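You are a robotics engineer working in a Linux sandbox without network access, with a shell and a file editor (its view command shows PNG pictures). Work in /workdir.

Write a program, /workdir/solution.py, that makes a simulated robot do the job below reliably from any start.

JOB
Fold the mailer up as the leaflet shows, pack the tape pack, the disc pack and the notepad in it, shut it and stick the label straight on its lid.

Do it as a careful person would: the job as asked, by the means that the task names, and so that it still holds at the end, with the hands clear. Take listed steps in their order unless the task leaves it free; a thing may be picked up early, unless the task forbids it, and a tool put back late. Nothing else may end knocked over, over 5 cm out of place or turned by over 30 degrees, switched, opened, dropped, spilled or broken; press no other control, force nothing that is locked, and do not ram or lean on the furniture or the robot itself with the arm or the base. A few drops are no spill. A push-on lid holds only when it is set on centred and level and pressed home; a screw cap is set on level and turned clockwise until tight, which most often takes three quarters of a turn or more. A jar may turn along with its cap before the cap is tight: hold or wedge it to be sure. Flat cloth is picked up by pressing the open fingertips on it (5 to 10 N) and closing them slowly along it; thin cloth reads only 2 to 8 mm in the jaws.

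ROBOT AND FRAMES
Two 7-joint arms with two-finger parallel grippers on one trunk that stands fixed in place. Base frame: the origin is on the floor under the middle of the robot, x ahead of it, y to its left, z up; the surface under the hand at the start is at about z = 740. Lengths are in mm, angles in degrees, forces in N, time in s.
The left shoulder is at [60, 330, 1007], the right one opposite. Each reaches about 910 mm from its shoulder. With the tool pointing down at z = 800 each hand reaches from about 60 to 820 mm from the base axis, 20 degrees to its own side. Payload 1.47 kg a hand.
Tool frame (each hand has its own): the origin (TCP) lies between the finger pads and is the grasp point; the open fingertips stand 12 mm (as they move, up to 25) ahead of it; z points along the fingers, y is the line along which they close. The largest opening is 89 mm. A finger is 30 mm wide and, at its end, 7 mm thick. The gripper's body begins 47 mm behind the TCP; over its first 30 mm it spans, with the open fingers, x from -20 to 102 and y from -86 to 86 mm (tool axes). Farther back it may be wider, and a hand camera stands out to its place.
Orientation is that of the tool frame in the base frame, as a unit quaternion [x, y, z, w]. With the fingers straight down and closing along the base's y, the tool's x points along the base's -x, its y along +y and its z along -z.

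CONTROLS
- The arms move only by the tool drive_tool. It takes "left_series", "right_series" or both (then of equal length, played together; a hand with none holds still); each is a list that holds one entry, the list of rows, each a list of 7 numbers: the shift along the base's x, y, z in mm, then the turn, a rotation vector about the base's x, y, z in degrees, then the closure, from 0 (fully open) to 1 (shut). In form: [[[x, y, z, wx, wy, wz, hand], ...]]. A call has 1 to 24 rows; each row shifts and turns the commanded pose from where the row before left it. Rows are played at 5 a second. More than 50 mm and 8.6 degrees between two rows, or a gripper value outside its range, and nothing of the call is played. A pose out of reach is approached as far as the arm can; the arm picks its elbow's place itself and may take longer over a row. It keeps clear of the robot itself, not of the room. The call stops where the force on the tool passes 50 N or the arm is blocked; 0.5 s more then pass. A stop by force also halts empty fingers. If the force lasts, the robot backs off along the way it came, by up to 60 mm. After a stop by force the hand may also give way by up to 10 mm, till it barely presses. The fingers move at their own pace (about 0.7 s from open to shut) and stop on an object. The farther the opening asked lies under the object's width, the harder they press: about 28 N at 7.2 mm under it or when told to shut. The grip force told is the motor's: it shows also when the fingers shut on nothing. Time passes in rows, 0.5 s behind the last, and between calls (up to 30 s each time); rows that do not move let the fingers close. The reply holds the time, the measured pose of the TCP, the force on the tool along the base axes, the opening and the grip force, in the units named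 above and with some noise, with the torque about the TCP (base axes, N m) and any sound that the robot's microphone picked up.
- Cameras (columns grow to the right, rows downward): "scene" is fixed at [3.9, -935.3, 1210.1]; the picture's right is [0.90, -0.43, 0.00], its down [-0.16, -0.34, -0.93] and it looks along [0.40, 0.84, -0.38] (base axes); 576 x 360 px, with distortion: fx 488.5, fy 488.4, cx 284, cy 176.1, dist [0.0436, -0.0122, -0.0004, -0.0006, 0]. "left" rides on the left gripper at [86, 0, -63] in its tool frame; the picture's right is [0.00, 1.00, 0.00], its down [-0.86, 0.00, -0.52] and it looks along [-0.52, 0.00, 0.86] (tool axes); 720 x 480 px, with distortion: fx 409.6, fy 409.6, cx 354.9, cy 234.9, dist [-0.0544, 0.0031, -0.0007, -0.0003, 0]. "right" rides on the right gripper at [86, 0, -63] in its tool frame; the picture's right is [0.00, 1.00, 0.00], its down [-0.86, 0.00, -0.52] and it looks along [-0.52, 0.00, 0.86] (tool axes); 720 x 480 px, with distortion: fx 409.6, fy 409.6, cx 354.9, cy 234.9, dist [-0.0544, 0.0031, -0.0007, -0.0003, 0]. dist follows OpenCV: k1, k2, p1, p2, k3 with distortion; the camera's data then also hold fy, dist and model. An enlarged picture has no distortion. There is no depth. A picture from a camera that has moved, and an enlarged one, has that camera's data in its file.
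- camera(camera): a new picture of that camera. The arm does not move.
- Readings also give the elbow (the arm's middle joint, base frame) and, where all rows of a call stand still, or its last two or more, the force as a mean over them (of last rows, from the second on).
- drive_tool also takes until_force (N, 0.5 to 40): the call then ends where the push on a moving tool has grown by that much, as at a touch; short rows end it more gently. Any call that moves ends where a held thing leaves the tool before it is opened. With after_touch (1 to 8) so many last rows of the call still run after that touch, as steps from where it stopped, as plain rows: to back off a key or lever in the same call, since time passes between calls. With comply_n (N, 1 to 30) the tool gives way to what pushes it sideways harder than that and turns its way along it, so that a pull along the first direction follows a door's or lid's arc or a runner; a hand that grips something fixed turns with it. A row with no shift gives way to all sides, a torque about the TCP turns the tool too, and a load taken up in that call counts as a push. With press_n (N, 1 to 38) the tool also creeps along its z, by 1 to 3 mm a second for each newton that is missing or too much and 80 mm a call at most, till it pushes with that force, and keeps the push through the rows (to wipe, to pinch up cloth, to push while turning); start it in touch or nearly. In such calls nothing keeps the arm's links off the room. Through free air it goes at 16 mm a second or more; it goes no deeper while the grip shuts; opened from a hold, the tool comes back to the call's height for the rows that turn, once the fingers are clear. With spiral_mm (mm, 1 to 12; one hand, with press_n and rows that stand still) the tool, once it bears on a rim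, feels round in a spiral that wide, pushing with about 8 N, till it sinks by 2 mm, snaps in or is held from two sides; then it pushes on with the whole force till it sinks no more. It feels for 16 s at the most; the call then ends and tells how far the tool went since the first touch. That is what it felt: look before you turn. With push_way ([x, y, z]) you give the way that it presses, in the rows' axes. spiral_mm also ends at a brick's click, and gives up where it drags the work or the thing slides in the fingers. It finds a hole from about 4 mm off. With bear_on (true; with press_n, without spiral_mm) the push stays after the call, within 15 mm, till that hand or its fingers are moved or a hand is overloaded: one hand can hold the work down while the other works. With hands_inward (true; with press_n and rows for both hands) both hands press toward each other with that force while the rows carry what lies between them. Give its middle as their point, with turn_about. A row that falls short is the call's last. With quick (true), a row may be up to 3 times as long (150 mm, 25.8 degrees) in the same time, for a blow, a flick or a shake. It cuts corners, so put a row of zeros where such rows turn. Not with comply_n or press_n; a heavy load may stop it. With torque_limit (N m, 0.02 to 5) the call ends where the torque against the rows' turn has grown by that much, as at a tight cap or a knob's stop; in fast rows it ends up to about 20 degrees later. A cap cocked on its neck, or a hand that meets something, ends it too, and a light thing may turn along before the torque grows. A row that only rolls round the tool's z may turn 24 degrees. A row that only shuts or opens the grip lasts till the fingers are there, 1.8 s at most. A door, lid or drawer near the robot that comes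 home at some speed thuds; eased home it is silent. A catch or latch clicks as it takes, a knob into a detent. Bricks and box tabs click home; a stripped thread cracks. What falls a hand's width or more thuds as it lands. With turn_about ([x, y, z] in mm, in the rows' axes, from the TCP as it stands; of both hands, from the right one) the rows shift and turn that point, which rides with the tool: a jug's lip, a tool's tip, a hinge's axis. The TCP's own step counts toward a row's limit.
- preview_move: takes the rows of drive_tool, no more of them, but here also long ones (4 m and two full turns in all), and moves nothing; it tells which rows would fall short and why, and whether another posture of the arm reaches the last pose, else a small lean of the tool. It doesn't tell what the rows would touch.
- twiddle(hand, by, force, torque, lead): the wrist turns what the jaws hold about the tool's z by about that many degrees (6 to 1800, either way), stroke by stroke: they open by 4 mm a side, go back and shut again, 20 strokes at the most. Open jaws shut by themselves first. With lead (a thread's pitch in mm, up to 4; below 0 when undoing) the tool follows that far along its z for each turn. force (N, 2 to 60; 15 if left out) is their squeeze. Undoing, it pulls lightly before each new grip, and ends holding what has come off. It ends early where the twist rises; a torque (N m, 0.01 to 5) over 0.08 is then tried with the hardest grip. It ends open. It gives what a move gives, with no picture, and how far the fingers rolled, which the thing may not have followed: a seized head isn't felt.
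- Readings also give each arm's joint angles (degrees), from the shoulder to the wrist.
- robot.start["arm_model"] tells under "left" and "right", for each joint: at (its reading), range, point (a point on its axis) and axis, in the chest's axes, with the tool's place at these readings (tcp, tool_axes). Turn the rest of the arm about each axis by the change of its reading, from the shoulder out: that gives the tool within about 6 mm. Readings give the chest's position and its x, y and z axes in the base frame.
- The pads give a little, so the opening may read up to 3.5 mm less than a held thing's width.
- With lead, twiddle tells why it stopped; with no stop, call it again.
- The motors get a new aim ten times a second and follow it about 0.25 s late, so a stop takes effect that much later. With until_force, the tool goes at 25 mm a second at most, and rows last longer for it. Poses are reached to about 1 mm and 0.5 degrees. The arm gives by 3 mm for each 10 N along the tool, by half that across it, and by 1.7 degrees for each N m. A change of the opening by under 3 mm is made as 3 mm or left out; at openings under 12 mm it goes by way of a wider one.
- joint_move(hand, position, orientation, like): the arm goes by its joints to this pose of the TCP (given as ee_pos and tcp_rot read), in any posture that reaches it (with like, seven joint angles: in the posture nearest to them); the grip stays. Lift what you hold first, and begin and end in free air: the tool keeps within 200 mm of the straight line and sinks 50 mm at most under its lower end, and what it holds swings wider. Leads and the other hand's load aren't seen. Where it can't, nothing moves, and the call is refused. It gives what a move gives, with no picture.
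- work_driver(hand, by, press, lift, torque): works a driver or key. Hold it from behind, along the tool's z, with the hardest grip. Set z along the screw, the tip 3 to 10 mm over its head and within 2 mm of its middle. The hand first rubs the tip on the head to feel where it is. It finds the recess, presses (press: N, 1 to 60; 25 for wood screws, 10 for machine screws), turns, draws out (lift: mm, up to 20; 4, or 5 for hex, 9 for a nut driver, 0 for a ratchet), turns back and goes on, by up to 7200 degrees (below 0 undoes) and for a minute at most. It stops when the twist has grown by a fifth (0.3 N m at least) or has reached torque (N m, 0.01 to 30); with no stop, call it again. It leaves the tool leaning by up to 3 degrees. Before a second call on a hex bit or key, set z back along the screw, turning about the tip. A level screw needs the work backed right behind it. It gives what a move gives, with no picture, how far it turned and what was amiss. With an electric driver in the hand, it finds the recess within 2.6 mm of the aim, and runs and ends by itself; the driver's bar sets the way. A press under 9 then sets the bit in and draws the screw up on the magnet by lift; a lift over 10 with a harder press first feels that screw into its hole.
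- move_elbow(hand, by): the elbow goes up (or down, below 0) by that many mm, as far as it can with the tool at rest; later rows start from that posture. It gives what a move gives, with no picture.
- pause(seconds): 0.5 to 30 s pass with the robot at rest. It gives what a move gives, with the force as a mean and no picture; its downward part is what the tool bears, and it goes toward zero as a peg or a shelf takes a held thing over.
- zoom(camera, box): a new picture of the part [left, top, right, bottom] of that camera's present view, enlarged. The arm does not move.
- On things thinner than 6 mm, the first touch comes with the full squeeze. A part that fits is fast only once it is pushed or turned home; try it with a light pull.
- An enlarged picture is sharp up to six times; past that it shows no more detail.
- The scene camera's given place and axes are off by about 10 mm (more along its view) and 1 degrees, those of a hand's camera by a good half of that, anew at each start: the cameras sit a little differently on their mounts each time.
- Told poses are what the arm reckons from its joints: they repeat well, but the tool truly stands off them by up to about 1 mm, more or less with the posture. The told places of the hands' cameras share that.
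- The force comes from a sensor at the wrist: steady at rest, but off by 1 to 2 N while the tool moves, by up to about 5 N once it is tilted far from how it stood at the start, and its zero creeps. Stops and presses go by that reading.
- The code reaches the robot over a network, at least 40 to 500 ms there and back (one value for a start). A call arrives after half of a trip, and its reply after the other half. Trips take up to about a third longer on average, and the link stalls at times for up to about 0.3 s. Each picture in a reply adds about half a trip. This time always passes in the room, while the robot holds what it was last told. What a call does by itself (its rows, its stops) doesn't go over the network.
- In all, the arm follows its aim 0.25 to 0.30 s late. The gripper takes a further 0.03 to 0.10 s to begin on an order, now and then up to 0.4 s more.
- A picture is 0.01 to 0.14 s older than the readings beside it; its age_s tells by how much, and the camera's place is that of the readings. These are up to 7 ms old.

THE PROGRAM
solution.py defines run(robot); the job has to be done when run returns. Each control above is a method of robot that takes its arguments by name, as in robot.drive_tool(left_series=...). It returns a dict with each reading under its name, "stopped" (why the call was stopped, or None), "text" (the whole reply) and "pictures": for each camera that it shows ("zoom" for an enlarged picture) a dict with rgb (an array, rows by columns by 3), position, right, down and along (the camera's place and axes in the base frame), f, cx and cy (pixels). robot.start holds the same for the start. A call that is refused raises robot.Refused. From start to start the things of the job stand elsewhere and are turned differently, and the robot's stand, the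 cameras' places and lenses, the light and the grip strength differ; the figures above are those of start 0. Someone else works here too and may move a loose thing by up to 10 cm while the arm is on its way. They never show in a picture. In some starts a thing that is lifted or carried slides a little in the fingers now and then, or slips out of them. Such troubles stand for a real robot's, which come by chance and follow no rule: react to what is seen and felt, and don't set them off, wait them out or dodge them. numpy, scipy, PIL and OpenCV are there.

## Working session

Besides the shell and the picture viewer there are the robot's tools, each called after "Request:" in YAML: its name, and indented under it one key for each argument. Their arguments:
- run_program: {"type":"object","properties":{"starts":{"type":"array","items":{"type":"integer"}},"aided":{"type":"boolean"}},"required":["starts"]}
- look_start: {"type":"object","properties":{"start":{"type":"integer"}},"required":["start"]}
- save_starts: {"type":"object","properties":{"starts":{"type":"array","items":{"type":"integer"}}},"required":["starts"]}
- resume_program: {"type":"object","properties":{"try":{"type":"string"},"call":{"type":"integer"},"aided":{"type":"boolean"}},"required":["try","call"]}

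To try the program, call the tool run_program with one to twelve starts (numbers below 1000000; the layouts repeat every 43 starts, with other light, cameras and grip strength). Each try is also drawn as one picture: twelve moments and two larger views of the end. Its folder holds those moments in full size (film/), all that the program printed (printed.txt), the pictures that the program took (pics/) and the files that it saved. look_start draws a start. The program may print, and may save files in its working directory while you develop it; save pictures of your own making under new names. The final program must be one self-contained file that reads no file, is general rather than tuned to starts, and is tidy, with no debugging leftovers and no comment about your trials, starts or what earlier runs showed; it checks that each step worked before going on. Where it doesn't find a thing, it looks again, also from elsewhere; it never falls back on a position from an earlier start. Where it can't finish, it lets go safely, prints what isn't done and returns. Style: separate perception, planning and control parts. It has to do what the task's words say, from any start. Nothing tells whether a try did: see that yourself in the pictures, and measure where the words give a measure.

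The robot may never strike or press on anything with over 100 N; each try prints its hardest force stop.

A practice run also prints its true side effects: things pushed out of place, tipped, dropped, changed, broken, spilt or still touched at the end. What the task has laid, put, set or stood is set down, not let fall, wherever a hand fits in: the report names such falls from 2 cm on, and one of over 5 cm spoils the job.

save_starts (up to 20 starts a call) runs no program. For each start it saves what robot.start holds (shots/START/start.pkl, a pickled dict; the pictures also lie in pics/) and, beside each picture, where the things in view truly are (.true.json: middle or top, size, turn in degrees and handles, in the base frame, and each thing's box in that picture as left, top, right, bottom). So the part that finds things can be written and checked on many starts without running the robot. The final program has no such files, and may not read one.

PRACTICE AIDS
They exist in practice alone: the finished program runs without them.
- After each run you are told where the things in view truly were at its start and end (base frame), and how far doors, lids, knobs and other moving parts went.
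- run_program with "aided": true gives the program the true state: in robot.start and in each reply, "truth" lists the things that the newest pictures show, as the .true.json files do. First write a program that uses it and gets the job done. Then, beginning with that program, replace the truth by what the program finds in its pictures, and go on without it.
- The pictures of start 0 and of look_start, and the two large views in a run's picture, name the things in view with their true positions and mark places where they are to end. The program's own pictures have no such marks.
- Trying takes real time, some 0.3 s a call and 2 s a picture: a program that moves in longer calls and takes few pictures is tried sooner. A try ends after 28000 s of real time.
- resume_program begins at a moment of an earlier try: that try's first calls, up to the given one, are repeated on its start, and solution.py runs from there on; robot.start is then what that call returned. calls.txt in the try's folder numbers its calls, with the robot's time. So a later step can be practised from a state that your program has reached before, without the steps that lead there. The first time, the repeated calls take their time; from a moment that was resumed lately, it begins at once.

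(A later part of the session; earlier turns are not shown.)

```bash
cd /workdir; cat src/f_pack.py src/g_shut.py src/h_label.py src/z_run.py
```

```text
# ---------------------------------------------------------------- control: packing

class Packer(Work):
    """Stacks the goods in the middle of the mailer, clear of where its wings and flap go in."""

    TIP_HEIGHT, SQUEEZE = 5.5, 4.0
    FLOORS = (MAT, 0)

    @staticmethod
    def lean(thing):
        return 0 if thing is TAPE_PACK else 10

    def seat(self, thing, floor):
        """The pose in which the left hand sets a thing down on this height, and where it comes down from."""
        z = floor + self.TIP_HEIGHT
        if thing is TAPE_PACK:
            seat = self.box.pose(LEFT, (-16, 0, z), 90)
            return seat, seat.shifted(self.box.way(-16, 0, 55))
        seat = self.box.pose(LEFT, (4, 0, z), 0, (-self.lean(thing), 0))
        return seat, seat.shifted(self.box.way(-8, 0, 90 - z))

    def astride(self, thing, place):
        """The pose of the open left hand that grips a thing across its width when it shuts."""
        _, width, height = thing.size
        heading, lean = 315 + wrap(place.heading - 315, 180), self.lean(thing)
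        grip = Pose(place.point(0, 0, self.TIP_HEIGHT - height), heading, (lean * cos(heading), lean * sin(heading)), width)
        return Pose.of_tool(grip.tcp, grip.rotation, width + 24, heading)

    def pick(self, thing):
        """Returns whether the thing is in the left hand. It may be moved at any time, so the hand keeps looking."""
        arms, eyes, width = self.arms, self.eyes, thing.size[1]
        place = eyes.places.get(thing.name) or eyes.search(LEFT, thing, self.FLOORS)
        view = eyes.view(LEFT, self.astride(thing, place).backed(170))
        place = eyes.spot(view, thing, place.origin, 130, self.FLOORS) or eyes.search(LEFT, thing, self.FLOORS)
        arms.move(LEFT, raised(LEFT, self.astride(thing, place), TABLE + 130), self.astride(thing, place).shifted(0, 0, 35))
        place = eyes.confirm(eyes.view(LEFT), thing, self.FLOORS)
        if not place:
            return False
        wide = self.astride(thing, place)
        arms.move(LEFT, wide.shifted(0, 0, 20), speed=70)
        if arms.touch(LEFT, wide.tip - arms.aim[LEFT].tip, 4, 25):
            return False
        if abs(arms.jaws(LEFT, width - self.SQUEEZE) - width) > 3.5 or not arms.holds(LEFT):
            return False
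        arms.shift(LEFT, 0, 0, 30, speed=70)
        return arms.holds(LEFT)

    def put(self, thing, floor):
        """Returns whether the thing was still in the hand when it was set down."""
        arms, width = self.arms, thing.size[1]
        seat, above = (pose.but(opening=width - self.SQUEEZE) for pose in self.seat(thing, floor))
        beside = above.but(tip=self.box.point(-60, 80, 130))
        for leg, speed in (([raised(LEFT, arms.aim[LEFT], beside.tip[2]), beside, above.shifted(0, 0, 20)], 150),
                           ([above, seat.shifted(0, 0, 8)], 80)):
            if arms.drive({LEFT: leg}, speed) or not arms.holds(LEFT):
                return False
        arms.touch(LEFT, (0, 0, -14), 2.5)
        arms.jaws(LEFT, width + 10)
        arms.move(LEFT, arms.aim[LEFT].shifted(0, 0, 16), above.but(opening=width + 10), speed=90)
        arms.move(LEFT, beside.but(opening=width + 10))
        return True

    def lies_inside(self, thing, floor):
        view = self.eyes.view(LEFT, overlook(LEFT, self.box.point(-20, 140, 330), 270, 0, self.box.heading))
        return self.eyes.spot(view, thing, self.box.origin, 70, (floor,))

    def pack_thing(self, thing, floor):
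        arms = self.arms
        for _ in range(5):
            picked = self.pick(thing)
            if not (picked and self.put(thing, floor)):
                arms.set_down(LEFT)
                arms.shift(LEFT, 0, 0, 60)
            if picked:
                self.eyes.places[thing.name] = Frame(arms.aim[LEFT].tip, 0)
                if self.lies_inside(thing, floor):
                    return
                self.eyes.search(LEFT, thing, self.FLOORS)
        raise Failure(f"the {thing.name} could not be packed")

    def pack(self):
        floor = CARD
        for thing in GOODS:
            self.pack_thing(thing, floor)
            floor += thing.size[2]

# ---------------------------------------------------------------- control: shutting the lid

class Closer(Work):
    """Creases the lid's flap and wings and tucks them into the tray."""

    HINGE_Z = WALL + CARD / 2

    def wall_grip(self, hand, opening=0.0):
        """The pose of a hand on the front end of a side wall, leaning away from the lid."""
        return self.box.pose(hand, (-28, SIDE[hand] * 100, 48), 0, (-22, 0), opening)

    def take_wall(self, hand):
        ready = self.wall_grip(hand, 40)
        self.arms.travel(hand, ready.backed(110))
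        self.arms.move(hand, ready.backed(50))
        self.arms.move(hand, ready, self.wall_grip(hand), self.wall_grip(hand), speed=80)
        self.must_hold(hand, "side wall")

    def leave_wall(self, hand):
        self.arms.move(hand, self.wall_grip(hand, 34), speed=40)
        self.arms.move(hand, self.arms.aim[hand].backed(110))

    def flap_grip(self, angle, opening=0.0):
        """The pose of the left hand on the flap when that is folded by this angle."""
        upright = self.box.pose(LEFT, (HALF_DEPTH, 64, 228), 270, (0, 66), opening)
        return upright.turned(self.box.point(HALF_DEPTH, 0, self.HINGE_Z + LID), spin(self.box.way(0, -1, 0), angle))

    def crease_flap(self, top=105, rest=50):
        arms, ready = self.arms, self.flap_grip(0, 60)
        arms.move(LEFT, ready.backed(60).shifted(self.box.way(-120, 60, 0)), ready.backed(60))
        arms.move(LEFT, ready, self.flap_grip(0), self.flap_grip(0), speed=80)
        self.must_hold(LEFT, "lid's flap")
        arms.move(LEFT, *map(self.flap_grip, steps(0, top, 6)), speed=80)
        arms.move(LEFT, *map(self.flap_grip, steps(top, rest, 6)), speed=80)
        arms.move(LEFT, self.flap_grip(rest, 50), speed=40)
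        arms.move(LEFT, arms.aim[LEFT].backed(110))
        self.folded({"flap": rest})

    def wing_push(self, hand, angle):
        """The shut fingers on the outside of a wing that is folded by this angle."""
        side, radius = SIDE[hand], 40
        x = HALF_DEPTH - radius * sin(angle) + np.interp(angle, (0, 90, 150), (14, 0, -6))
        y = 92 + radius * cos(angle) + 10 * sin(angle)
        return self.box.pose(hand, (x, side * y, 116), 270, (np.interp(angle, (30, 140), (0, -28)), side * 52))

    def crease_wing(self, hand, top=163):
        arms = self.arms
        start = self.wing_push(hand, 0).shifted(self.box.way(16, 0, 0))
        arms.move(hand, start.backed(70), start)
        arms.move(hand, *[self.wing_push(hand, angle) for angle in steps(0, top, 8)], speed=70)
        arms.wait(8)
        arms.move(hand, *[self.wing_push(hand, angle) for angle in steps(top, 70, 10)], speed=70)
        arms.move(hand, arms.aim[hand].backed(70))
        self.folded({f"{hand} wing": 93})

    def on_lid(self, lid):
        """The point on the lid's outside that the rear finger bears on."""
        radius = LID - 62
        return vec(HALF_DEPTH - radius * sin(lid) + 2 * cos(lid), 0, self.HINGE_Z + radius * cos(lid) + 2 * sin(lid))

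    def on_flap(self, lid, flap):
        """The point on the flap's outside that the front finger bears on."""
        edge = vec(HALF_DEPTH - LID * sin(lid), 0, self.HINGE_Z + LID * cos(lid))
        return edge + 46 * vec(-sin(lid + flap), 0, cos(lid + flap)) + 2 * vec(cos(lid + flap), 0, sin(lid + flap))

    def cage(self, lid, flap=122):
        """The right hand astride lid and flap, which keeps the flap folded well under."""
        front, rear = self.on_flap(lid, flap), self.on_lid(lid)
        span = rear - front
        lean = np.degrees(np.arctan2(-span[2], span[0]))
        return self.box.pose(RIGHT, (front + rear) / 2, 270, (lean, 0), np.linalg.norm(span))

    def tuck_path(self):
        """The right hand's way in three legs: fold the flap under, bring it into the tray, lay the lid down."""
        box, last = self.box, self.cage(62)
        lean = box.local(box.origin + vec(*last.lean, 0))[0]
        fold = [box.pad_pose(RIGHT, self.on_flap(max(flap - 70, 0) / 8, flap), (1, 0, 0), 270, (22, 0), 62)
                for flap in steps(30, 112, 8)]
        lower = [self.cage(lid) for lid in steps(12, 62, 4)]
        lay = [box.pad_pose(RIGHT, self.on_lid(lid), (-1, 0, 0), 270, (np.interp(lid, (62, 76), (lean, 0)), 0),
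                            np.interp(lid, (62, 76), (last.opening, 68))) for lid in steps(62, 90, 3)]
        return fold, lower, lay

    def crease_flap_and_wings(self):
        arms = self.arms
        self.eyes.check_mailer(LEFT, ("lid",))
        arms.travel(LEFT, self.box.pose(LEFT, (-60, 240, 240), 270))
        self.take_wall(RIGHT)
        if not self.folds.get("flap"):
            self.crease_flap()
        self.crease_wing(LEFT)
        self.leave_wall(RIGHT)
        arms.travel(RIGHT, self.box.pose(RIGHT, (-60, -240, 240), 270))
        self.take_wall(LEFT)
        self.crease_wing(RIGHT)
        self.leave_wall(LEFT)
        arms.park(LEFT)
        self.eyes.check_mailer(RIGHT, ("lid", "flap"))

    def tuck_in(self):
        self.crease_flap_and_wings()
        arms = self.arms
        fold, lower, lay = self.tuck_path()
        arms.travel(RIGHT, fold[0].shifted(0, 0, 40))
        arms.move(RIGHT, *fold, speed=60)
        arms.move(RIGHT, *lower, *lay, speed=50)
        arms.move(RIGHT, arms.aim[RIGHT].shifted(0, 0, 50).but(opening=80), speed=60)
        self.folded({"lid": 78, "flap": 100})
        self.eyes.check_mailer(RIGHT, ("lid",))
        if self.folds["lid"] < 62:
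            raise Failure("the lid's flap did not go into the mailer")

    def shut(self):
        arms = self.arms
        self.insist(self.tuck_in, ("lid", "flap"))
        for force in (10, 14, 18):
            arms.move(RIGHT, self.box.pose(RIGHT, (-40, 0, 130), 180, opening=70))
            arms.move(RIGHT, self.box.pose(RIGHT, (-40, 0, 80), 180, opening=70), speed=30)
            arms.press(RIGHT, [arms.aim[RIGHT]] * 10, (0, 0, -1), force)
            arms.shift(RIGHT, 0, 0, 40, speed=40)
            self.folded({"lid": 86, "flap": 90})
            self.eyes.check_mailer(RIGHT, ("lid",))
            if self.folds["lid"] > 87:
                self.folded({"lid": 91})
                return
        raise Failure("the lid does not stay shut")


# ---------------------------------------------------------------- control: the label

class Labeller(Work):
    """Peels the label off its feeder by a corner and lays it on the lid.

    A label's frame here has x toward the top of its print.
    """

    SLANT = 78
    LID_TOP, HIGH = 75, TABLE + 430
    HANGS, HANGS_TURNED = (7.0, 3.0, 40), 3.0

    def grip(self, label, opening=0.0):
        """The right hand, lying level, on the label's overhanging right corner."""
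        return label.pose(RIGHT, (-49, -37, 1.5), 270 - self.SLANT, vec(cos(self.SLANT), sin(self.SLANT)) * -87, opening)

    def find(self):
        """The label's frame on its feeder, as seen from close above."""
        eyes = self.eyes
        place = eyes.places[LABEL.name]
        for _ in range(3):
            view = eyes.view(RIGHT, overlook(RIGHT, place.point(42, 90, 220), 270 - self.SLANT, 0, place.heading + 90))
            if seen := eyes.spot(view, LABEL, place.origin, 40, (FEEDER,)):
                return Frame(seen.origin, seen.heading + 90)
            place = eyes.search(RIGHT, LABEL, (FEEDER,))
        raise Failure("the label was not found")

    def approach(self):
        """Bring the level hand before the label, and again if that is moved meanwhile. Returns the label's frame."""
        arms, eyes, before = self.arms, self.eyes, None
        for _ in range(3):
            label = self.find()
            ready = self.grip(label, 18).backed(35)
            arms.move(RIGHT, raised(RIGHT, arms.aim[RIGHT].but(opening=18), self.HIGH))
            if not arms.swing(RIGHT, ready.shifted(0, 0, 170), arms.HAND_LEVEL):
                arms.move(RIGHT, ready.shifted(0, 0, 170))
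            arms.move(RIGHT, ready.shifted(0, 0, 60))
            unmoved = before and np.linalg.norm(before.origin - label.origin) < 5
            if unmoved or eyes.glimpse(eyes.view(RIGHT), LABEL, eyes.places[LABEL.name], 14, 1):
                arms.move(RIGHT, ready)
                return label
            before = label
            self.withdraw()
        raise Failure("the label does not stay in its place")

    def withdraw(self):
        """Take the level hand up and point it down again."""
        self.arms.move(RIGHT, raised(RIGHT, self.arms.aim[RIGHT], TABLE + 240))
        self.arms.swing(RIGHT, Frame((450, -420, self.HIGH), 0).pose(RIGHT, (0, 0, 0), 270 - self.SLANT))

    def peel(self):
        arms, label = self.arms, self.approach()
        grip = self.grip(label)
        arms.move(RIGHT, self.grip(label, 18), speed=40)
        arms.move(RIGHT, grip, grip, grip)
        path = []
        for z in steps(2, 40, 2):
            ahead = z * z / 60 if z < 20 else 6.7 + 0.6 * (z - 20)
            path.append(grip.shifted(label.way(0.9 * ahead, 0.4 * ahead, z)))
        arms.move(RIGHT, *path, speed=20)
        arms.shift(RIGHT, 0, 0, 60, speed=50)

    @property
    def goal(self):
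        return Frame(self.box.point(0, -20, self.LID_TOP), self.box.heading)

    def laying(self, goal, height):
        """The right hand at this height over the lid, such that the drooping label unrolls onto a goal."""
        grip, slack = self.grip(goal), min(height / 52, 1) ** 2
        dip = spin(goal.way(-0.7, 0.7, 0), np.interp(height, (13, 50), (15, 0)))
        return grip.turned(grip.tip, dip).shifted(goal.way(11 * slack, 8 * slack, height))

    def fetch(self):
        """Bring the label over the lid. Returns the goal to aim at, which allows for how it hangs in the fingers."""
        arms, eyes, goal = self.arms, self.eyes, self.goal
        hanging = Frame(goal.point(*self.HANGS), goal.heading - 90 + self.HANGS_TURNED)
        for _ in range(3):
            self.peel()
            arms.move(RIGHT, self.laying(goal, 100), speed=100)
            arms.move(RIGHT, self.laying(goal, 70), speed=50)
            view = eyes.view(LEFT, overlook(LEFT, goal.point(10, 30, 290), 90, 25, goal.heading))
            if seen := eyes.glimpse(view, LABEL, hanging, 30, 20):
                aim = Frame(hanging.origin, goal.heading - wrap(seen.heading - hanging.heading))
                return Frame(aim.point(-goal.local(seen.origin)), aim.heading)
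            arms.park(LEFT)
            self.withdraw()
        raise Failure("the label did not come off its feeder")

    def dabber(self, x, y, height):
        return self.goal.pose(LEFT, (x, y, height), 225, (6, 6))

    def lay(self):
        """Lay the label down, and hold it there while the right hand draws its finger out from under the glue."""
        arms, aim = self.arms, self.fetch()
        arms.move(RIGHT, *[self.laying(aim, height) for height in steps(70, 13, 4)], speed=25)
        arms.move(LEFT, self.dabber(28, 42, 92), self.dabber(8, 12, 12))
        arms.touch(LEFT, (0, 0, -20))
        arms.bear(LEFT, 16)
        arms.move(RIGHT, arms.aim[RIGHT].but(opening=14).shifted(0, 0, 7), speed=25)
        arms.shift(RIGHT, aim.way(-29, -29, 0), speed=20)
        arms.ease_off(LEFT)
        arms.move(RIGHT, arms.aim[RIGHT].backed(30).shifted(0, 0, 40), arms.aim[RIGHT].shifted(aim.way(0, -150, 100)))
        self.withdraw()

    def press_on(self):
        for x, y in ((0, -32), (-32, -32), (-32, 0), (-32, 32), (0, 32), (32, 32), (32, 0), (32, -32)):
            self.arms.move(LEFT, self.dabber(x, y, 22), self.dabber(x, y, 8), speed=120)
            self.arms.touch(LEFT, (0, 0, -16), 5, 25)
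            self.arms.move(LEFT, self.dabber(x, y, 22), speed=120)
        view = self.eyes.view(LEFT, overlook(LEFT, self.goal.point(0, 0, 260), 180, CAMERA_TILT, self.box.heading))
        self.arms.park(LEFT)
        label = self.eyes.spot(view, LABEL, self.goal.origin, 60, (self.LID_TOP,))
        if not label:
            raise Failure("the label is not to be seen on the lid")
        if abs(wrap(label.heading + 90 - self.box.heading)) > 5:
            raise Failure("the label sticks askew")


# ---------------------------------------------------------------- the job

TASKS = ("fold the walls up", "fold the ears in", "roll the side walls over", "pack the goods", "shut the lid",
         "stick the label on")


def take_stock(arms, eyes):
    """Look the table over. Returns the site as planning sees it."""
    for hand, side in SIDE.items():
        arms.swing(hand, overlook(hand, vec(490, side * 200, 1280), 180))
    views = eyes.survey()
    for thing in GOODS:
        any(eyes.spot(view, thing, (480, 300), 330, (MAT,)) for view in views[:5])
    label = eyes.spot(views[1], LABEL, (430, -430), 260, (FEEDER,)) or eyes.search(RIGHT, LABEL, (FEEDER,))
    return Site(taken_places(views, Site.FRAME, Site.HALF, Site.PITCH), label)


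def job(arms, eyes, site):
    """The steps of each of the tasks."""
    folder, packer, closer, labeller = (kind(arms, eyes, site) for kind in (Folder, Packer, Closer, Labeller))
    return [(folder.take_up_front_wall, folder.stand_up_walls), (folder.fold_right_ears, folder.fold_left_ears),
            (folder.fold_left_side, folder.fold_right_side), (packer.pack,), (closer.shut,),
            (labeller.lay, labeller.press_on)]


def run(robot):
    arms = Arms(robot)
    eyes = Eyes(arms)
    done = 0
    try:
        for task in job(arms, eyes, take_stock(arms, eyes)):
            for step in task:
                step()
            done += 1
        print("The mailer is folded, packed, shut and labelled.")
    except (Failure, robot.Refused) as trouble:
        for hand in SIDE:
            with suppress(Failure, robot.Refused):
                arms.let_go(hand)
        print(f"Stopped, since {trouble}. Not done: {', '.join(TASKS[done:])}.")
```

```bash
cd /workdir; cat dev/t1.py dev/hooks.py dev/drv.py dev/build.py dev/sub.py dev/rep.py dev/see.py; cat dev/exp.py; cat dev/lg.sh
```

```text
exec(open('dev/see.py').read())
def paper_at(view, point):
    """The patch of white paper that a picture shows at a point, with its print filled in, or None."""
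    column, row = view.pixels(point).astype(int)
    red, yellow, bright = tints(cv2.GaussianBlur(view.rgb, (0, 0), 1))
    near = np.s_[row - 25:row + 25, column - 25:column + 25]
    blank = bright[near] >= np.median(bright[near])
    if np.median(red[near][blank]) > 0.3:
        return None
    white = (red < 0.3) & (yellow < np.median(yellow[near][blank]) + 0.12) & (bright > 0.68 * np.median(bright[near][blank]))
    white = cv2.morphologyEx(white.astype(np.uint8), cv2.MORPH_OPEN, np.ones((3, 3)))
    outlines = cv2.findContours(white, cv2.RETR_EXTERNAL, cv2.CHAIN_APPROX_NONE)[0]
    round_it = [outline for outline in outlines if cv2.pointPolygonTest(outline, (int(column), int(row)), False) > 0]
    return cv2.fillPoly(np.zeros_like(white), round_it, 1) > 0 if round_it else None

def signed_distances(mask):
    outside, inside = (cv2.distanceTransform(part.astype(np.uint8), cv2.DIST_L2, 5) for part in (~mask, mask))
    return outside - inside

def unroll(view, paper, flat, size, held):
    """The frame that a sheet would have if it did not droop from where it is held; flat is a guess of that."""
    half_x, half_y = size[0] / 2, size[1] / 2
    edge = rim([(-half_x, -half_y), (half_x, -half_y), (half_x, half_y), (-half_x, half_y)])[:, 0]
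    edge = np.c_[edge, np.zeros(len(edge))]
    edge = edge[np.linalg.norm(edge - flat.local(held), axis=1) > 25]
    outward = signed_distances(paper)

    def drooping(values):
        x, y, turn, way, slope, curl = values
        points = Frame(flat.point(x, y, 0), flat.heading + turn).point
        points = flat.point(x, y, 0) + about_z(flat.heading + turn).apply(edge)
        along = flat.way(cos(way), sin(way), 0)
        length = np.maximum((points - held) @ along, 0)[:, None]
        dip = slope + curl * length / 100
        return points + length * ((cos(dip) - 1) * along - sin(dip) * (0, 0, 1))

    usual, spread = vec(0, 0, 0, 40, 10, 12), vec(8, 8, 10, 15, 15, 10)

    def misses(values):
        return np.r_[view.sample(outward, view.pixels(drooping(values))[None])[0], 1.5*(values - usual) / spread]

    fit = min((least_squares(misses, usual + (0, 0, 0, 0, more, 0), loss="soft_l1", diff_step=None, x_scale=spread,
                             jac=lambda values: np.stack([(misses(values + step) - misses(values - step)) / 2 / step.sum() for step in np.diag(spread / 20)], 1), max_nfev=40) for more in (0, 20)), key=lambda f: f.cost)
    return fit, drooping(fit.x)
fs=sorted(glob.glob('runs/*/look_*fetch*.pkl')); ims=[]
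for f in fs:
    d=pickle.load(open(f,'rb')); v=mk(d); T=d['T']['label']; m=d['mailer'][2]['frame'][2]; B=Frame(m['origin'],m['heading'])
    goal=Frame(B.point(0,-20,75),B.heading); flat=Frame(goal.point(11,8,70),goal.heading); held=flat.point(-42,-40,0)
    P=paper_at(v,flat.point(0,0,-20)); t=time.time(); fit,pts=unroll(v,P,flat,(92,100),held)
    L=[l for l in open(f.rsplit('/',1)[0]+'/log.txt') if 'GLIMPSE' in l or 'SPOT press_on' in l]
    print(f[5:16],fit.x,'cost %.0f'%fit.cost,'%.2fs'%(time.time()-t),T['yaw']+90-B.heading,L[-2][-32:].strip(),L[-1][-32:].strip())
    im=draw(v,text=f[5:16])
    for p in v.pixels(pts): cv2.circle(im,tuple(p.astype(int)),2,(255,0,0),-1)
    ims.append(im[:300,180:560])
sheet(ims,4,.9)
import sys,traceback; sys.path.insert(0,'/workdir/dev')
from drv import *
KINDS={k.__name__:k for k in (Pose,Frame,Mailer,Site)}
def plain(o):
    if type(o).__name__ in KINDS: return ('#',type(o).__name__,plain(vars(o)))
    return {k:plain(v) for k,v in o.items()} if isinstance(o,dict) else o
def unplain(o):
    if isinstance(o,tuple) and len(o)==3 and isinstance(o[0],str) and o[0]=='#':
        r=object.__new__(KINDS[o[1]]); r.__dict__.update(unplain(o[2])); return r
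    return {k:unplain(v) for k,v in o.items()} if isinstance(o,dict) else o
I=lambda v:','.join('%.0f'%(c+1e-3) for c in v).replace('-0','0')
TN={'front':'front wall','back':'back wall','lid':'lid','flap':'tuck flap','left wing':'left lid wing','right wing':'right lid wing'}
class X:
    """dev context: logs to log.txt, keeps looks, checkpoints after each step"""
    def __init__(s,robot,resume=None,truth=False):
        s.d=Dev(robot); s.log=open('log.txt','w',buffering=1); s.d.log=s.log; s.arms=a=Arms(s.d); s.eyes=e=Eyes(a); s.site=None; s.last={}; s.ms=''; s.next=0; s.use_truth=truth
        s.cam={k:v for k,v in robot.start['pictures']['scene'].items() if k!='rgb'} if 'scene' in robot.start.get('pictures',{}) else None
        if resume:
            st=pickle.load(open(glob.glob(f'/workdir/runs/{resume[0]}*/ck_{resume[1]}.pkl')[0],'rb')); T=st.pop('T'); st=unplain(st)
            s.d.n=st['n']; s.d.T={**T,**s.d.T}; a.aim=st['aim']; a.bearing=st['bearing']; e.mounts,e.mailer,e.places=st['mounts'],st['mailer'],st['places']; s.site=st['site']; s.next=st['next']; s.cam=st['cam']
        call,view,fit,spot=a.call,e.view,e.fit_mailer,e.spot
        def who():
            fr=sys._getframe(2)
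            while fr.f_locals.get('self') in(a,e) or fr.f_code.co_name in('hold_down','hover','traced','kept','fitted','spotted','<listcomp>','<genexpr>'): fr=fr.f_back
            return fr.f_code.co_name[:12]
        def traced(control,**k):
            r=call(control,**k)
            if control in('drive_tool','joint_move','pause','move_elbow'): s.st(who()+{'joint_move':'*','move_elbow':'^'}.get(control,''),[h for h in SIDE if h+'_series' in k or k.get('hand')==h])
            return r
        def kept(hand,pose=None):
            if pose: a.travel(hand,pose)
            p=a.call('camera',camera=hand)['pictures'][hand]
            pickle.dump(dict(pic=p,hand=hand,tag=who(),T=s.d.T,seen=s.d.seen,mounts=e.mounts,mailer=plain(e.mailer),reading={k:v for k,v in a.reading.items() if k not in('pictures','truth')}),open('look_%03d_%s.pkl'%(s.d.n,who()),'wb'))
            return View(p,hand,e.mounts[hand],a.width(hand))
        def fitted(v,free=(),*r,**k):
            m=fit(v,free,*r,**k); T=s.d.T; t=s.true_frame()
            if t:
                s.say(s.d.n,'SEE',who(),'ag %.2f'%m.agreement,'err',m.frame.local(t.origin)[:2],'%.1f'%wrap(t.heading-m.frame.heading),'moved',I(e.mailer.frame.local(m.frame.origin)[:2]),*['%s %.0f/%.0f'%(n,m.folds[n],T.get('mailer '+TN[n],{}).get('now',-99)) for n in free if n in TN])
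                if s.use_truth: m=Mailer(t,{**e.mailer.folds,**{n:T['mailer '+TN[n]]['now'] for n in free if 'mailer '+TN[n] in T}},1)
            else: s.say(s.d.n,'SEE',who(),'ag %.2f'%m.agreement,'moved',I(e.mailer.frame.local(m.frame.origin)[:2]),*['%s %.0f'%(n,m.folds[n]) for n in free])
            return m
        def spotted(v,thing,*r):
            p=spot(v,thing,*r); t=s.d.T.get(thing.name)
            s.say(s.d.n,'SPOT',who(),thing.name,p and ((p.origin[:2]-t['centre'][:2],'%.1f'%wrap(p.heading-t['yaw'])) if t else (I(e.mailer.frame.local(p.origin)),'%.1f'%wrap(p.heading-e.mailer.frame.heading))))
            return p
        def confirmed(v,thing,*r):
            p=conf(v,thing,*r); s.say(s.d.n,'CONF',thing.name,p and ('%.2f'%confirm_thing(v,thing,p)[0],e.places[thing.name].local(p.origin))); return p
        conf=e.confirm; gl=e.glimpse
        def glimpsed(v,thing,f,*r):
            p=gl(v,thing,f,*r); s.say(s.d.n,'GLIMPSE',p and (f.local(p.origin)[:2],'%.1f'%wrap(p.heading-f.heading))); return p
        e.glimpse=glimpsed
        lg=a.let_go
        def letgo(h): s.say(s.d.n,'RETRY',h,sys.exc_info()[1]); lg(h)
        a.let_go=letgo
        a.call,e.view,e.fit_mailer,e.spot,e.confirm=traced,kept,fitted,spotted,confirmed
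    def say(s,*t): print(*t,file=s.log)
    @property
    def M(s): return s.eyes.mailer.frame if s.eyes.mailer else Frame((0,0,740),0)
    def ck(s,tag):
        e=s.eyes; pickle.dump(dict(T=s.d.T,**plain(dict(n=s.d.n,aim=s.arms.aim,bearing=s.arms.bearing,mounts=e.mounts,mailer=e.mailer,places=e.places,site=s.site,next=s.next,cam=s.cam))),open(f'ck_{tag}.pkl','wb')); s.say('CK',tag,s.d.n,'t',s.arms.reading['time'],'box',I(s.M.origin[:2]),'%.0f'%s.M.heading)
    def true_frame(s):
        m=s.d.T.get('mailer'); return m and Frame((m['centre'][0],m['centre'][1],740),m['yaw']+90)
    def st(s,tag='',hands=(LEFT,RIGHT)):
        a=s.arms; M=s.M; m=s.d.T.get('mailer'); new=[]
        hs=' '.join(f"{h[0].upper()}({I(M.local(a.measured(h).tip))})F({I(about_z(-M.heading).apply(a.force(h)))})w{a.width(h):.1f}g{a.reading[h+'_grasp_force']:.0f} E({I(a.reading[h+'_elbow'])})J({I(a.reading[h+'_joint angles'])})" for h in hands)
        ms=f"M({I(M.local(m['centre']))}) {m['yaw']+90-M.heading:.0f} t{m['tilt']}" if m else ''
        an=dict(re.split('[=?]',t) for t in angles(s.d).split())
        for k in {**s.last,**an}:
            v=float(an.get(k,0))
            if abs(v-s.last.get(k,0))>=2: new.append('%s=%.0f'%(k,v)); s.last[k]=v
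        if ms==s.ms: ms=''
        else: s.ms=ms
        s.say(f"{s.d.n} {tag} {hs} {' '.join(new)} {ms}")
    def snap(s,tag='',size=260,at=(0,0,60)):
        c=s.cam; v=s.M.point(at)-c['position']; z=v@c['along']; u=c['cx']+c['f']*(v@c['right'])/z; w=c['cy']+c['f']*(v@c['down'])/z; r=min(size*c['f']/z,287)
        u=np.clip(u,r,576-r); w=np.clip(w,r*.625,360-r*.625)
        s.save(s.arms.call('zoom',camera='scene',box=[int(u-r),int(w-r*.625),int(u+r),int(w+r*.625)])['pictures']['zoom']['rgb'],tag)
    def hand(s,h,tag=''): s.save(s.arms.call('camera',camera=h)['pictures'][h]['rgb'],tag)
    def save(s,im,tag):
        im=cv2.resize(np.ascontiguousarray(im[...,::-1]),(576,360),interpolation=cv2.INTER_AREA); cv2.putText(im,f'{s.d.n} {tag}',(4,18),0,.6,(0,255,255),2)
        s.d.k+=1; cv2.imwrite('dbg_%02d.png'%s.d.k,im)
    def go(s,last=99):
        try:
            if not s.site: s.site=take_stock(s.arms,s.eyes); s.say('mounts',s.eyes.mounts,'ag',s.eyes.mailer.agreement); s.ck('0')
            for k,step in list(enumerate(sum(job(s.arms,s.eyes,s.site),())))[s.next:last]:
                s.say('==',step.__name__); step(); s.next=k+1; s.ck(str(k+1))
            print('DONE',s.next); return True
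        except Exception as err:
            tb=traceback.extract_tb(err.__traceback__); print('FAILED',s.d.n,type(err).__name__,err,[f.name for f in tb][1:]); s.say('FAILED',err,traceback.format_exc() if not isinstance(err,Failure) else ''); s.snap('fail',200)
"""development driver: truth, checkpoints, debug pictures"""
import glob, pickle, os, numpy as np, cv2
np.set_printoptions(precision=1,suppress=True,linewidth=220)
class Dev:
    def __init__(s,robot,offset=0):
        s.r=robot; s.start=robot.start; s.Refused=robot.Refused; s.n=offset; s.T={}; s.seen=set(); s.note(robot.start); s.k=0
    def note(s,r):
        if r.get('truth'):
            s.seen={t['name'] for t in r['truth']}
            for t in r['truth']: s.T[t['name']]=t
    def __getattr__(s,name):
        def f(**k):
            try: r=getattr(s.r,name)(**k)
            except s.Refused as err: print('   >>',s.n,'REFUSED',name,str(err)[:200],file=s.log); raise
            s.n+=1; s.note(r)
            if 'left_ee_pos' in r:
                with open('rec.pkl','ab') as fh: pickle.dump((s.n,name,k,{a:b for a,b in r.items() if a not in('pictures','truth')}),fh)
            if name in('drive_tool','joint_move','pause','move_elbow'):
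                extra=[l for l in r['text'].split('\n') if not l.startswith(('time','left_','right_','chest','left joints','right joints')) and 'as much as was asked' not in l and not l.startswith('stops so far')]
                if extra: print('   >>',s.n,' | '.join(extra)[:260],file=s.log)
            return r
        return f
SHORT={'front wall':'F','back wall':'B','lid':'Lid','tuck flap':'T'}
def angles(d):
    o=[]
    for n,t in sorted(d.T.items()):
        if 'now' in t and abs(t['now'])>.9:
            m=n[7:]; o.append(SHORT.get(m) or m[0]+''.join(w[0] for w in m.split()[1:]).upper())
            o[-1]+=('=' if n in d.seen else '?')+'%.0f'%t['now']
    return ' '.join(o)
import sys,glob
# usage: build.py final | build.py dev/exp.py
src=''.join(open(f).read() for f in sorted(glob.glob('/workdir/src/*.py')))
if sys.argv[1]!='final': src+='\n\n'+open('/workdir/dev/hooks.py').read()+'\n'+open(sys.argv[1]).read()
compile(src,'solution.py','exec')
open('/workdir/solution.py','w').write(src)
def sub(f,a,b,n=1):
    f='/workdir/'+f; s=open(f).read(); assert s.count(a)>=1,(f,a); open(f,'w').write(s.replace(a,b) if n==0 else s.replace(a,b,n))
import sys,glob,re,numpy as np
# summary of runs: rep.py 057
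for d in sorted(glob.glob(f'/workdir/runs/{sys.argv[1]}_*')):
    L=open(d+'/log.txt').read().split('\n'); ag=[];err=[];fr=[];out=[]
    for l in L:
        if ' SEE ' in l:
            ag.append(float(re.search(r'ag (\S+)',l)[1])); m=re.search(r'err \[(.*?)\] (\S+)',l)
            if m: err.append(np.hypot(*map(float,m[1].split())))
            mv=re.search(r'moved (\S+),(\S+)',l)
            if ag[-1]<.62 or (m and err[-1]>3.5) or np.hypot(float(mv[1]),float(mv[2]))>8: out.append(l)
            fr+=re.findall(r'(?:front|back|wing|lid) (\d\d+(?:/\d+)?)',l)
        elif '>>' in l and 'as far as the arm can: row 1' != l[-28:] and 'click' not in l and 'until' not in l and 'touch' not in l or 'FAIL' in l or 'RETRY' in l or 'None' in l: out.append(l)
    E=[(int(m[2]),int(m[3]),l.split()[0]+l.split()[1]) for l in L for m in [re.search(r' L\(.*?E\((-?\d+),(-?\d+),(\d+)\)',l)] if m]
    if E: out.append('L elbow max y %s'%(max(E),)+' '+' '.join(l.split('GLIMPSE')[1].replace('array','') for l in L if 'GLIMPSE' in l))
    for H in 'LR':
        J=[(list(map(int,m[1].split(','))),l.split()[0]+l.split()[1][:8]) for l in L for m in [re.search(' '+H+r'\(.*?J\((.*?)\)',l)] if m]
        if J: out[-1]+=' %s:'%H+' '.join('%s%d@%s'%(n,f(J,key=lambda j:g(j[0][i]))[0][i],f(J,key=lambda j:g(j[0][i]))[1]) for n,i,f,g,lim in (('j3=',2,max,abs,70),('j5=',4,max,abs,160),('j6=',5,min,int,0),('j7=',6,max,abs,160)) if (abs(f(J,key=lambda j:g(j[0][i]))[0][i])>lim if f is max else f(J,key=lambda j:j[0][i])[0][i]<lim))
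    print(d[-12:].split('_')[-1],'ag>=%.2f err<=%.1f'%(min(ag,default=0),max(err,default=0)),' '.join(fr),'|',[l for l in L if 'SPOT press_on' in l][-1:] and [l for l in L if 'SPOT press_on' in l][-1][-32:],'|',[l for l in L if l.startswith('CK')][-1:])
    for l in out[:12]: print('    ',l.strip()[:260])
import sys,pickle,glob,time; sys.path.insert(0,'/workdir/dev')
for _f in sorted(glob.glob('/workdir/src/*.py')): exec(open(_f).read())
np.set_printoptions(precision=1,suppress=True,linewidth=200)
def looks(run,pat=''):
    return [pickle.load(open(f,'rb')) for f in sorted(glob.glob(f'/workdir/runs/{run}/look_*{pat}*.pkl'))]
def mk(d,mounts=None):
    h=d['hand']; return View(d['pic'],h,(mounts or d.get('mounts') or {}).get(h,np.zeros(6)),d['reading'][h+'_grip_width'])
def draw(v,m=None,rects=(),text=''):
    im=np.ascontiguousarray(v.rgb[...,::-1].astype(np.uint8)); im[v.clear==0]//=2
    if m is not None:
        for faces in m.placed(CORNERS): cv2.polylines(im,[np.clip(v.pixels(faces[1])*8,-1e5,1e5).astype(np.int32)],True,(255,255,0),1,cv2.LINE_AA,3)
    for F,sz in rects:
        P=np.array([F.point(a*sz[0]/2,b*sz[1]/2,0) for a,b in((1,1),(1,-1),(-1,-1),(-1,1))]); cv2.polylines(im,[(v.pixels(P)*8).astype(np.int32)],True,(255,0,255),1,cv2.LINE_AA,3)
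    cv2.putText(im,text,(6,24),0,.8,(0,255,255),2)
    return im
def sheet(ims,n=3,k=.75):
    ims=list(ims)
    while len(ims)%n: ims.append(ims[0]*0)
    cv2.imwrite('/workdir/v/m.png',cv2.resize(np.vstack([np.hstack(ims[i:i+n]) for i in range(0,len(ims),n)]),None,fx=k,fy=k,interpolation=cv2.INTER_AREA))
def run(robot):
    import kin
    x=X(robot,resume=('061_start73','8')); a=x.arms; e=x.eyes
    R={r[0]:r for r in kin.records('061_start73')}
    label=Frame((359,-534,815),26)
    def rep(t):
        T=x.d.T['label']; m=a.measured(RIGHT).but(opening=a.width(RIGHT)); print(t,np.round(about_z(-26).apply(a.force(RIGHT)),1),a.width(RIGHT),np.round(label.local(T['centre'])),T['yaw']+90-26,T.get('tilt'),T.get('foot_top_z'),label.local(np.array(a.reading['right_ee_pos'])))
    for n in (399,): a.call('drive_tool',**R[n][2]); rep(n)
    rows=R[400][2]['right_series'][0]; print(len(rows))
    for part in (rows,):
        a.call('drive_tool',right_series=[part]); rep(len(part)); x.snap('',70,x.M.local(label.origin)); x.hand(RIGHT); a.wait(2); rep('w')
#!/bin/bash
# lg.sh run first last [hand]  : compact log
awk -v a=$2 -v b=$3 '{n=$1; if($1==">>")n=$2; if(n+0>=a && n+0<=b)print}' /workdir/runs/$1/log.txt | if [ -n "$4" ]; then grep -E " $4\(|>>" | sed -E "s/ [LR]\([^)]*\)F\([^)]*\)w[0-9.]+g[0-9]+ E\([^)]*\)J\([^)]*\)/\n&/g" | grep -E "^ $4\(|>>|^[0-9]" | tr -d '\n' | sed -E 's/([0-9]+ [a-z_<]+[*^]?) /\n\1 /g' ; else cat; fi | cut -c1-${W:-200}
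```

```bash
cd /workdir; echo "def run(robot): X(robot).go()" > dev/exp.py; ls runs | tail -12; grep -n -E "lift_front|pry_front|scoop|RETRY" runs/061_start73/log.txt | sed -E 's/ E\([^)]*\)J\([^)]*\)//g' | cut -c1-150 | head -60
```

```text
059_start79
060_start78
061_start4
061_start50
061_start56
061_start72
061_start73
061_start79
062_start73
063_start73
064_start73
065_start73
31:32 lift_front_w R(-100,-293,309)F(0,-1,0)w88.8g0  
32:33 lift_front_w* R(-120,-28,321)F(0,-1,0)w88.8g0  
33:34 lift_front_w R(-119,-28,159)F(0,0,0)w43.9g0  
34:35 lift_front_w* L(47,-24,321)F(0,0,0)w88.8g0  
35:36 lift_front_w L(41,-28,67)F(0,0,0)w0.0g22  
36:37 lift_front_w L(43,-28,67)F(0,0,0)w0.0g21 R(-118,-28,160)F(0,-1,0)w43.9g0  
37:38 SEE lift_front_w ag 0.99 err [-0.7  0.8] 0.4 moved 1,-1
38:39 lift_front_w L(42,-27,56)F(0,0,0)w0.0g21 R(-120,-28,49)F(0,-1,0)w43.9g0  
39:40 SEE lift_front_w ag 0.86 err [-2.   2.1] 0.6 moved 2,-2
40:41 lift_front_w L(42,-28,17)F(0,0,0)w0.0g21 R(-118,-27,10)F(0,0,0)w43.9g0  
41:42 SEE lift_front_w ag 0.97 err [-2.3  0.4] 0.5 moved 3,0
42:43 lift_front_w R(-119,-28,2)F(0,0,1)w43.9g0  
43:44 lift_front_w L(42,-28,9)F(0,0,1)w0.0g21  M(0,-1,1) 0 t0
44:45 lift_front_w L(42,-29,9)F(-3,11,31)w0.0g20  M(1,-1,1) 0 t0
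45:46 pry_front_wa R(-109,-27,1)F(-13,0,12)w47.2g8  M(1,-1,2) 0 t0
46:47 pry_front_wa R(-106,-30,6)F(-13,-1,0)w46.4g7 F=4 M(4,-3,2) 0 t0
47:48 pry_front_wa R(-103,-30,20)F(-14,-1,0)w46.8g7 F=15 M(5,-3,2) 0 t0
48:49 pry_front_wa R(-82,-28,42)F(0,0,0)w43.9g0 F=4 M(9,-4,1) 0 t0
49:50 pry_front_wa R(-57,-28,44)F(0,0,0)w43.9g0  
50:51 scoop_front_ R(-108,-28,9)F(0,-1,0)w70.3g0  
51:52 scoop_front_ R(-57,-28,51)F(0,0,0)w18.4g0  M(13,-4,1) 0 t0
52:53 scoop_front_ R(-61,-28,47)F(0,-1,0)w0.0g21  
53:54 lift_front_w L(45,-27,19)F(0,0,0)w0.0g21  M(7,-2,2) 0 t0
54:55 lift_front_w R(-61,-28,48)F(0,0,0)w0.0g21  
55:56 lift_front_w L(36,180,120)F(0,0,0)w0.0g21  
56:57 lift_front_w L(36,180,310)F(0,0,0)w0.0g21  
57:58 lift_front_w* L(63,527,310)F(0,0,0)w0.0g21  
58:58 RETRY left the right hand has no hold of the front wall
61:60 RETRY right the right hand has no hold of the front wall
70:69 lift_front_w* R(-119,-28,308)F(0,-1,0)w19.9g0  
71:70 lift_front_w R(-119,-28,159)F(0,0,0)w43.9g0  
72:71 lift_front_w* L(47,-23,321)F(0,0,0)w88.8g0  
73:72 lift_front_w L(42,-28,67)F(0,0,0)w0.0g19  
74:73 lift_front_w L(41,-29,67)F(0,1,0)w0.0g19 R(-118,-28,159)F(0,0,0)w43.9g0  
75:74 SEE lift_front_w ag 0.99 err [-0.8  0.6] 0.4 moved 1,-2
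76:75 lift_front_w L(42,-28,57)F(0,0,0)w0.0g19 R(-119,-27,49)F(0,0,0)w43.9g0  
77:76 SEE lift_front_w ag 0.97 err [-1.9  1. ] 0.5 moved 2,-3
78:77 lift_front_w L(42,-28,17)F(0,0,0)w0.0g18 R(-118,-29,10)F(0,0,0)w43.9g0  
79:78 SEE lift_front_w ag 0.96 err [-1.8 -0.8] 0.5 moved 2,-1
80:79 lift_front_w R(-119,-28,2)F(0,0,1)w43.9g0  
81:80 lift_front_w L(42,-28,9)F(0,0,0)w0.0g19  M(1,-2,1) 0 t0
82:81 lift_front_w L(42,-29,8)F(-3,11,30)w0.0g20  
83:82 pry_front_wa R(-109,-28,2)F(-13,0,11)w46.0g7  M(2,-3,1) -1 t0
85:83 pry_front_wa R(-108,-29,3)F(-2,-2,2)w43.6g1  M(3,-4,1) -1 t0
86:84 pry_front_wa R(-103,-29,11)F(-13,-2,1)w45.6g7 F=12 M(6,-5,1) -1 t0
87:85 pry_front_wa R(-95,-30,29)F(-16,-2,4)w47.5g8 F=28 
88:86 pry_front_wa R(-77,-28,47)F(-5,0,1)w45.1g2 F=52 M(6,-5,2) -1 t0
89:87 scoop_front_ R(-104,-28,11)F(0,0,0)w69.6g0 F=22 M(6,-5,1) -1 t0
90:88 scoop_front_ R(-59,-28,51)F(-3,1,2)w18.4g1 F=78 M(6,-5,2) -1 t0
91:89 scoop_front_ R(-59,-28,49)F(4,-1,0)w3.6g24 F=86 M(6,-5,2) 0 t0
92:90 lift_front_w L(46,-28,20)F(0,0,0)w0.0g19 F=89 M(1,-6,2) 0 t0
93:91 lift_front_w R(-61,-29,49)F(-1,-1,4)w2.9g23  
94:92 lift_front_w L(36,180,120)F(0,0,0)w0.0g19  
95:93 lift_front_w L(36,180,311)F(0,0,0)w0.0g19  M(0,-6,2) 0 t0
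96:94 lift_front_w* L(56,527,310)F(0,0,0)w0.0g19  
```

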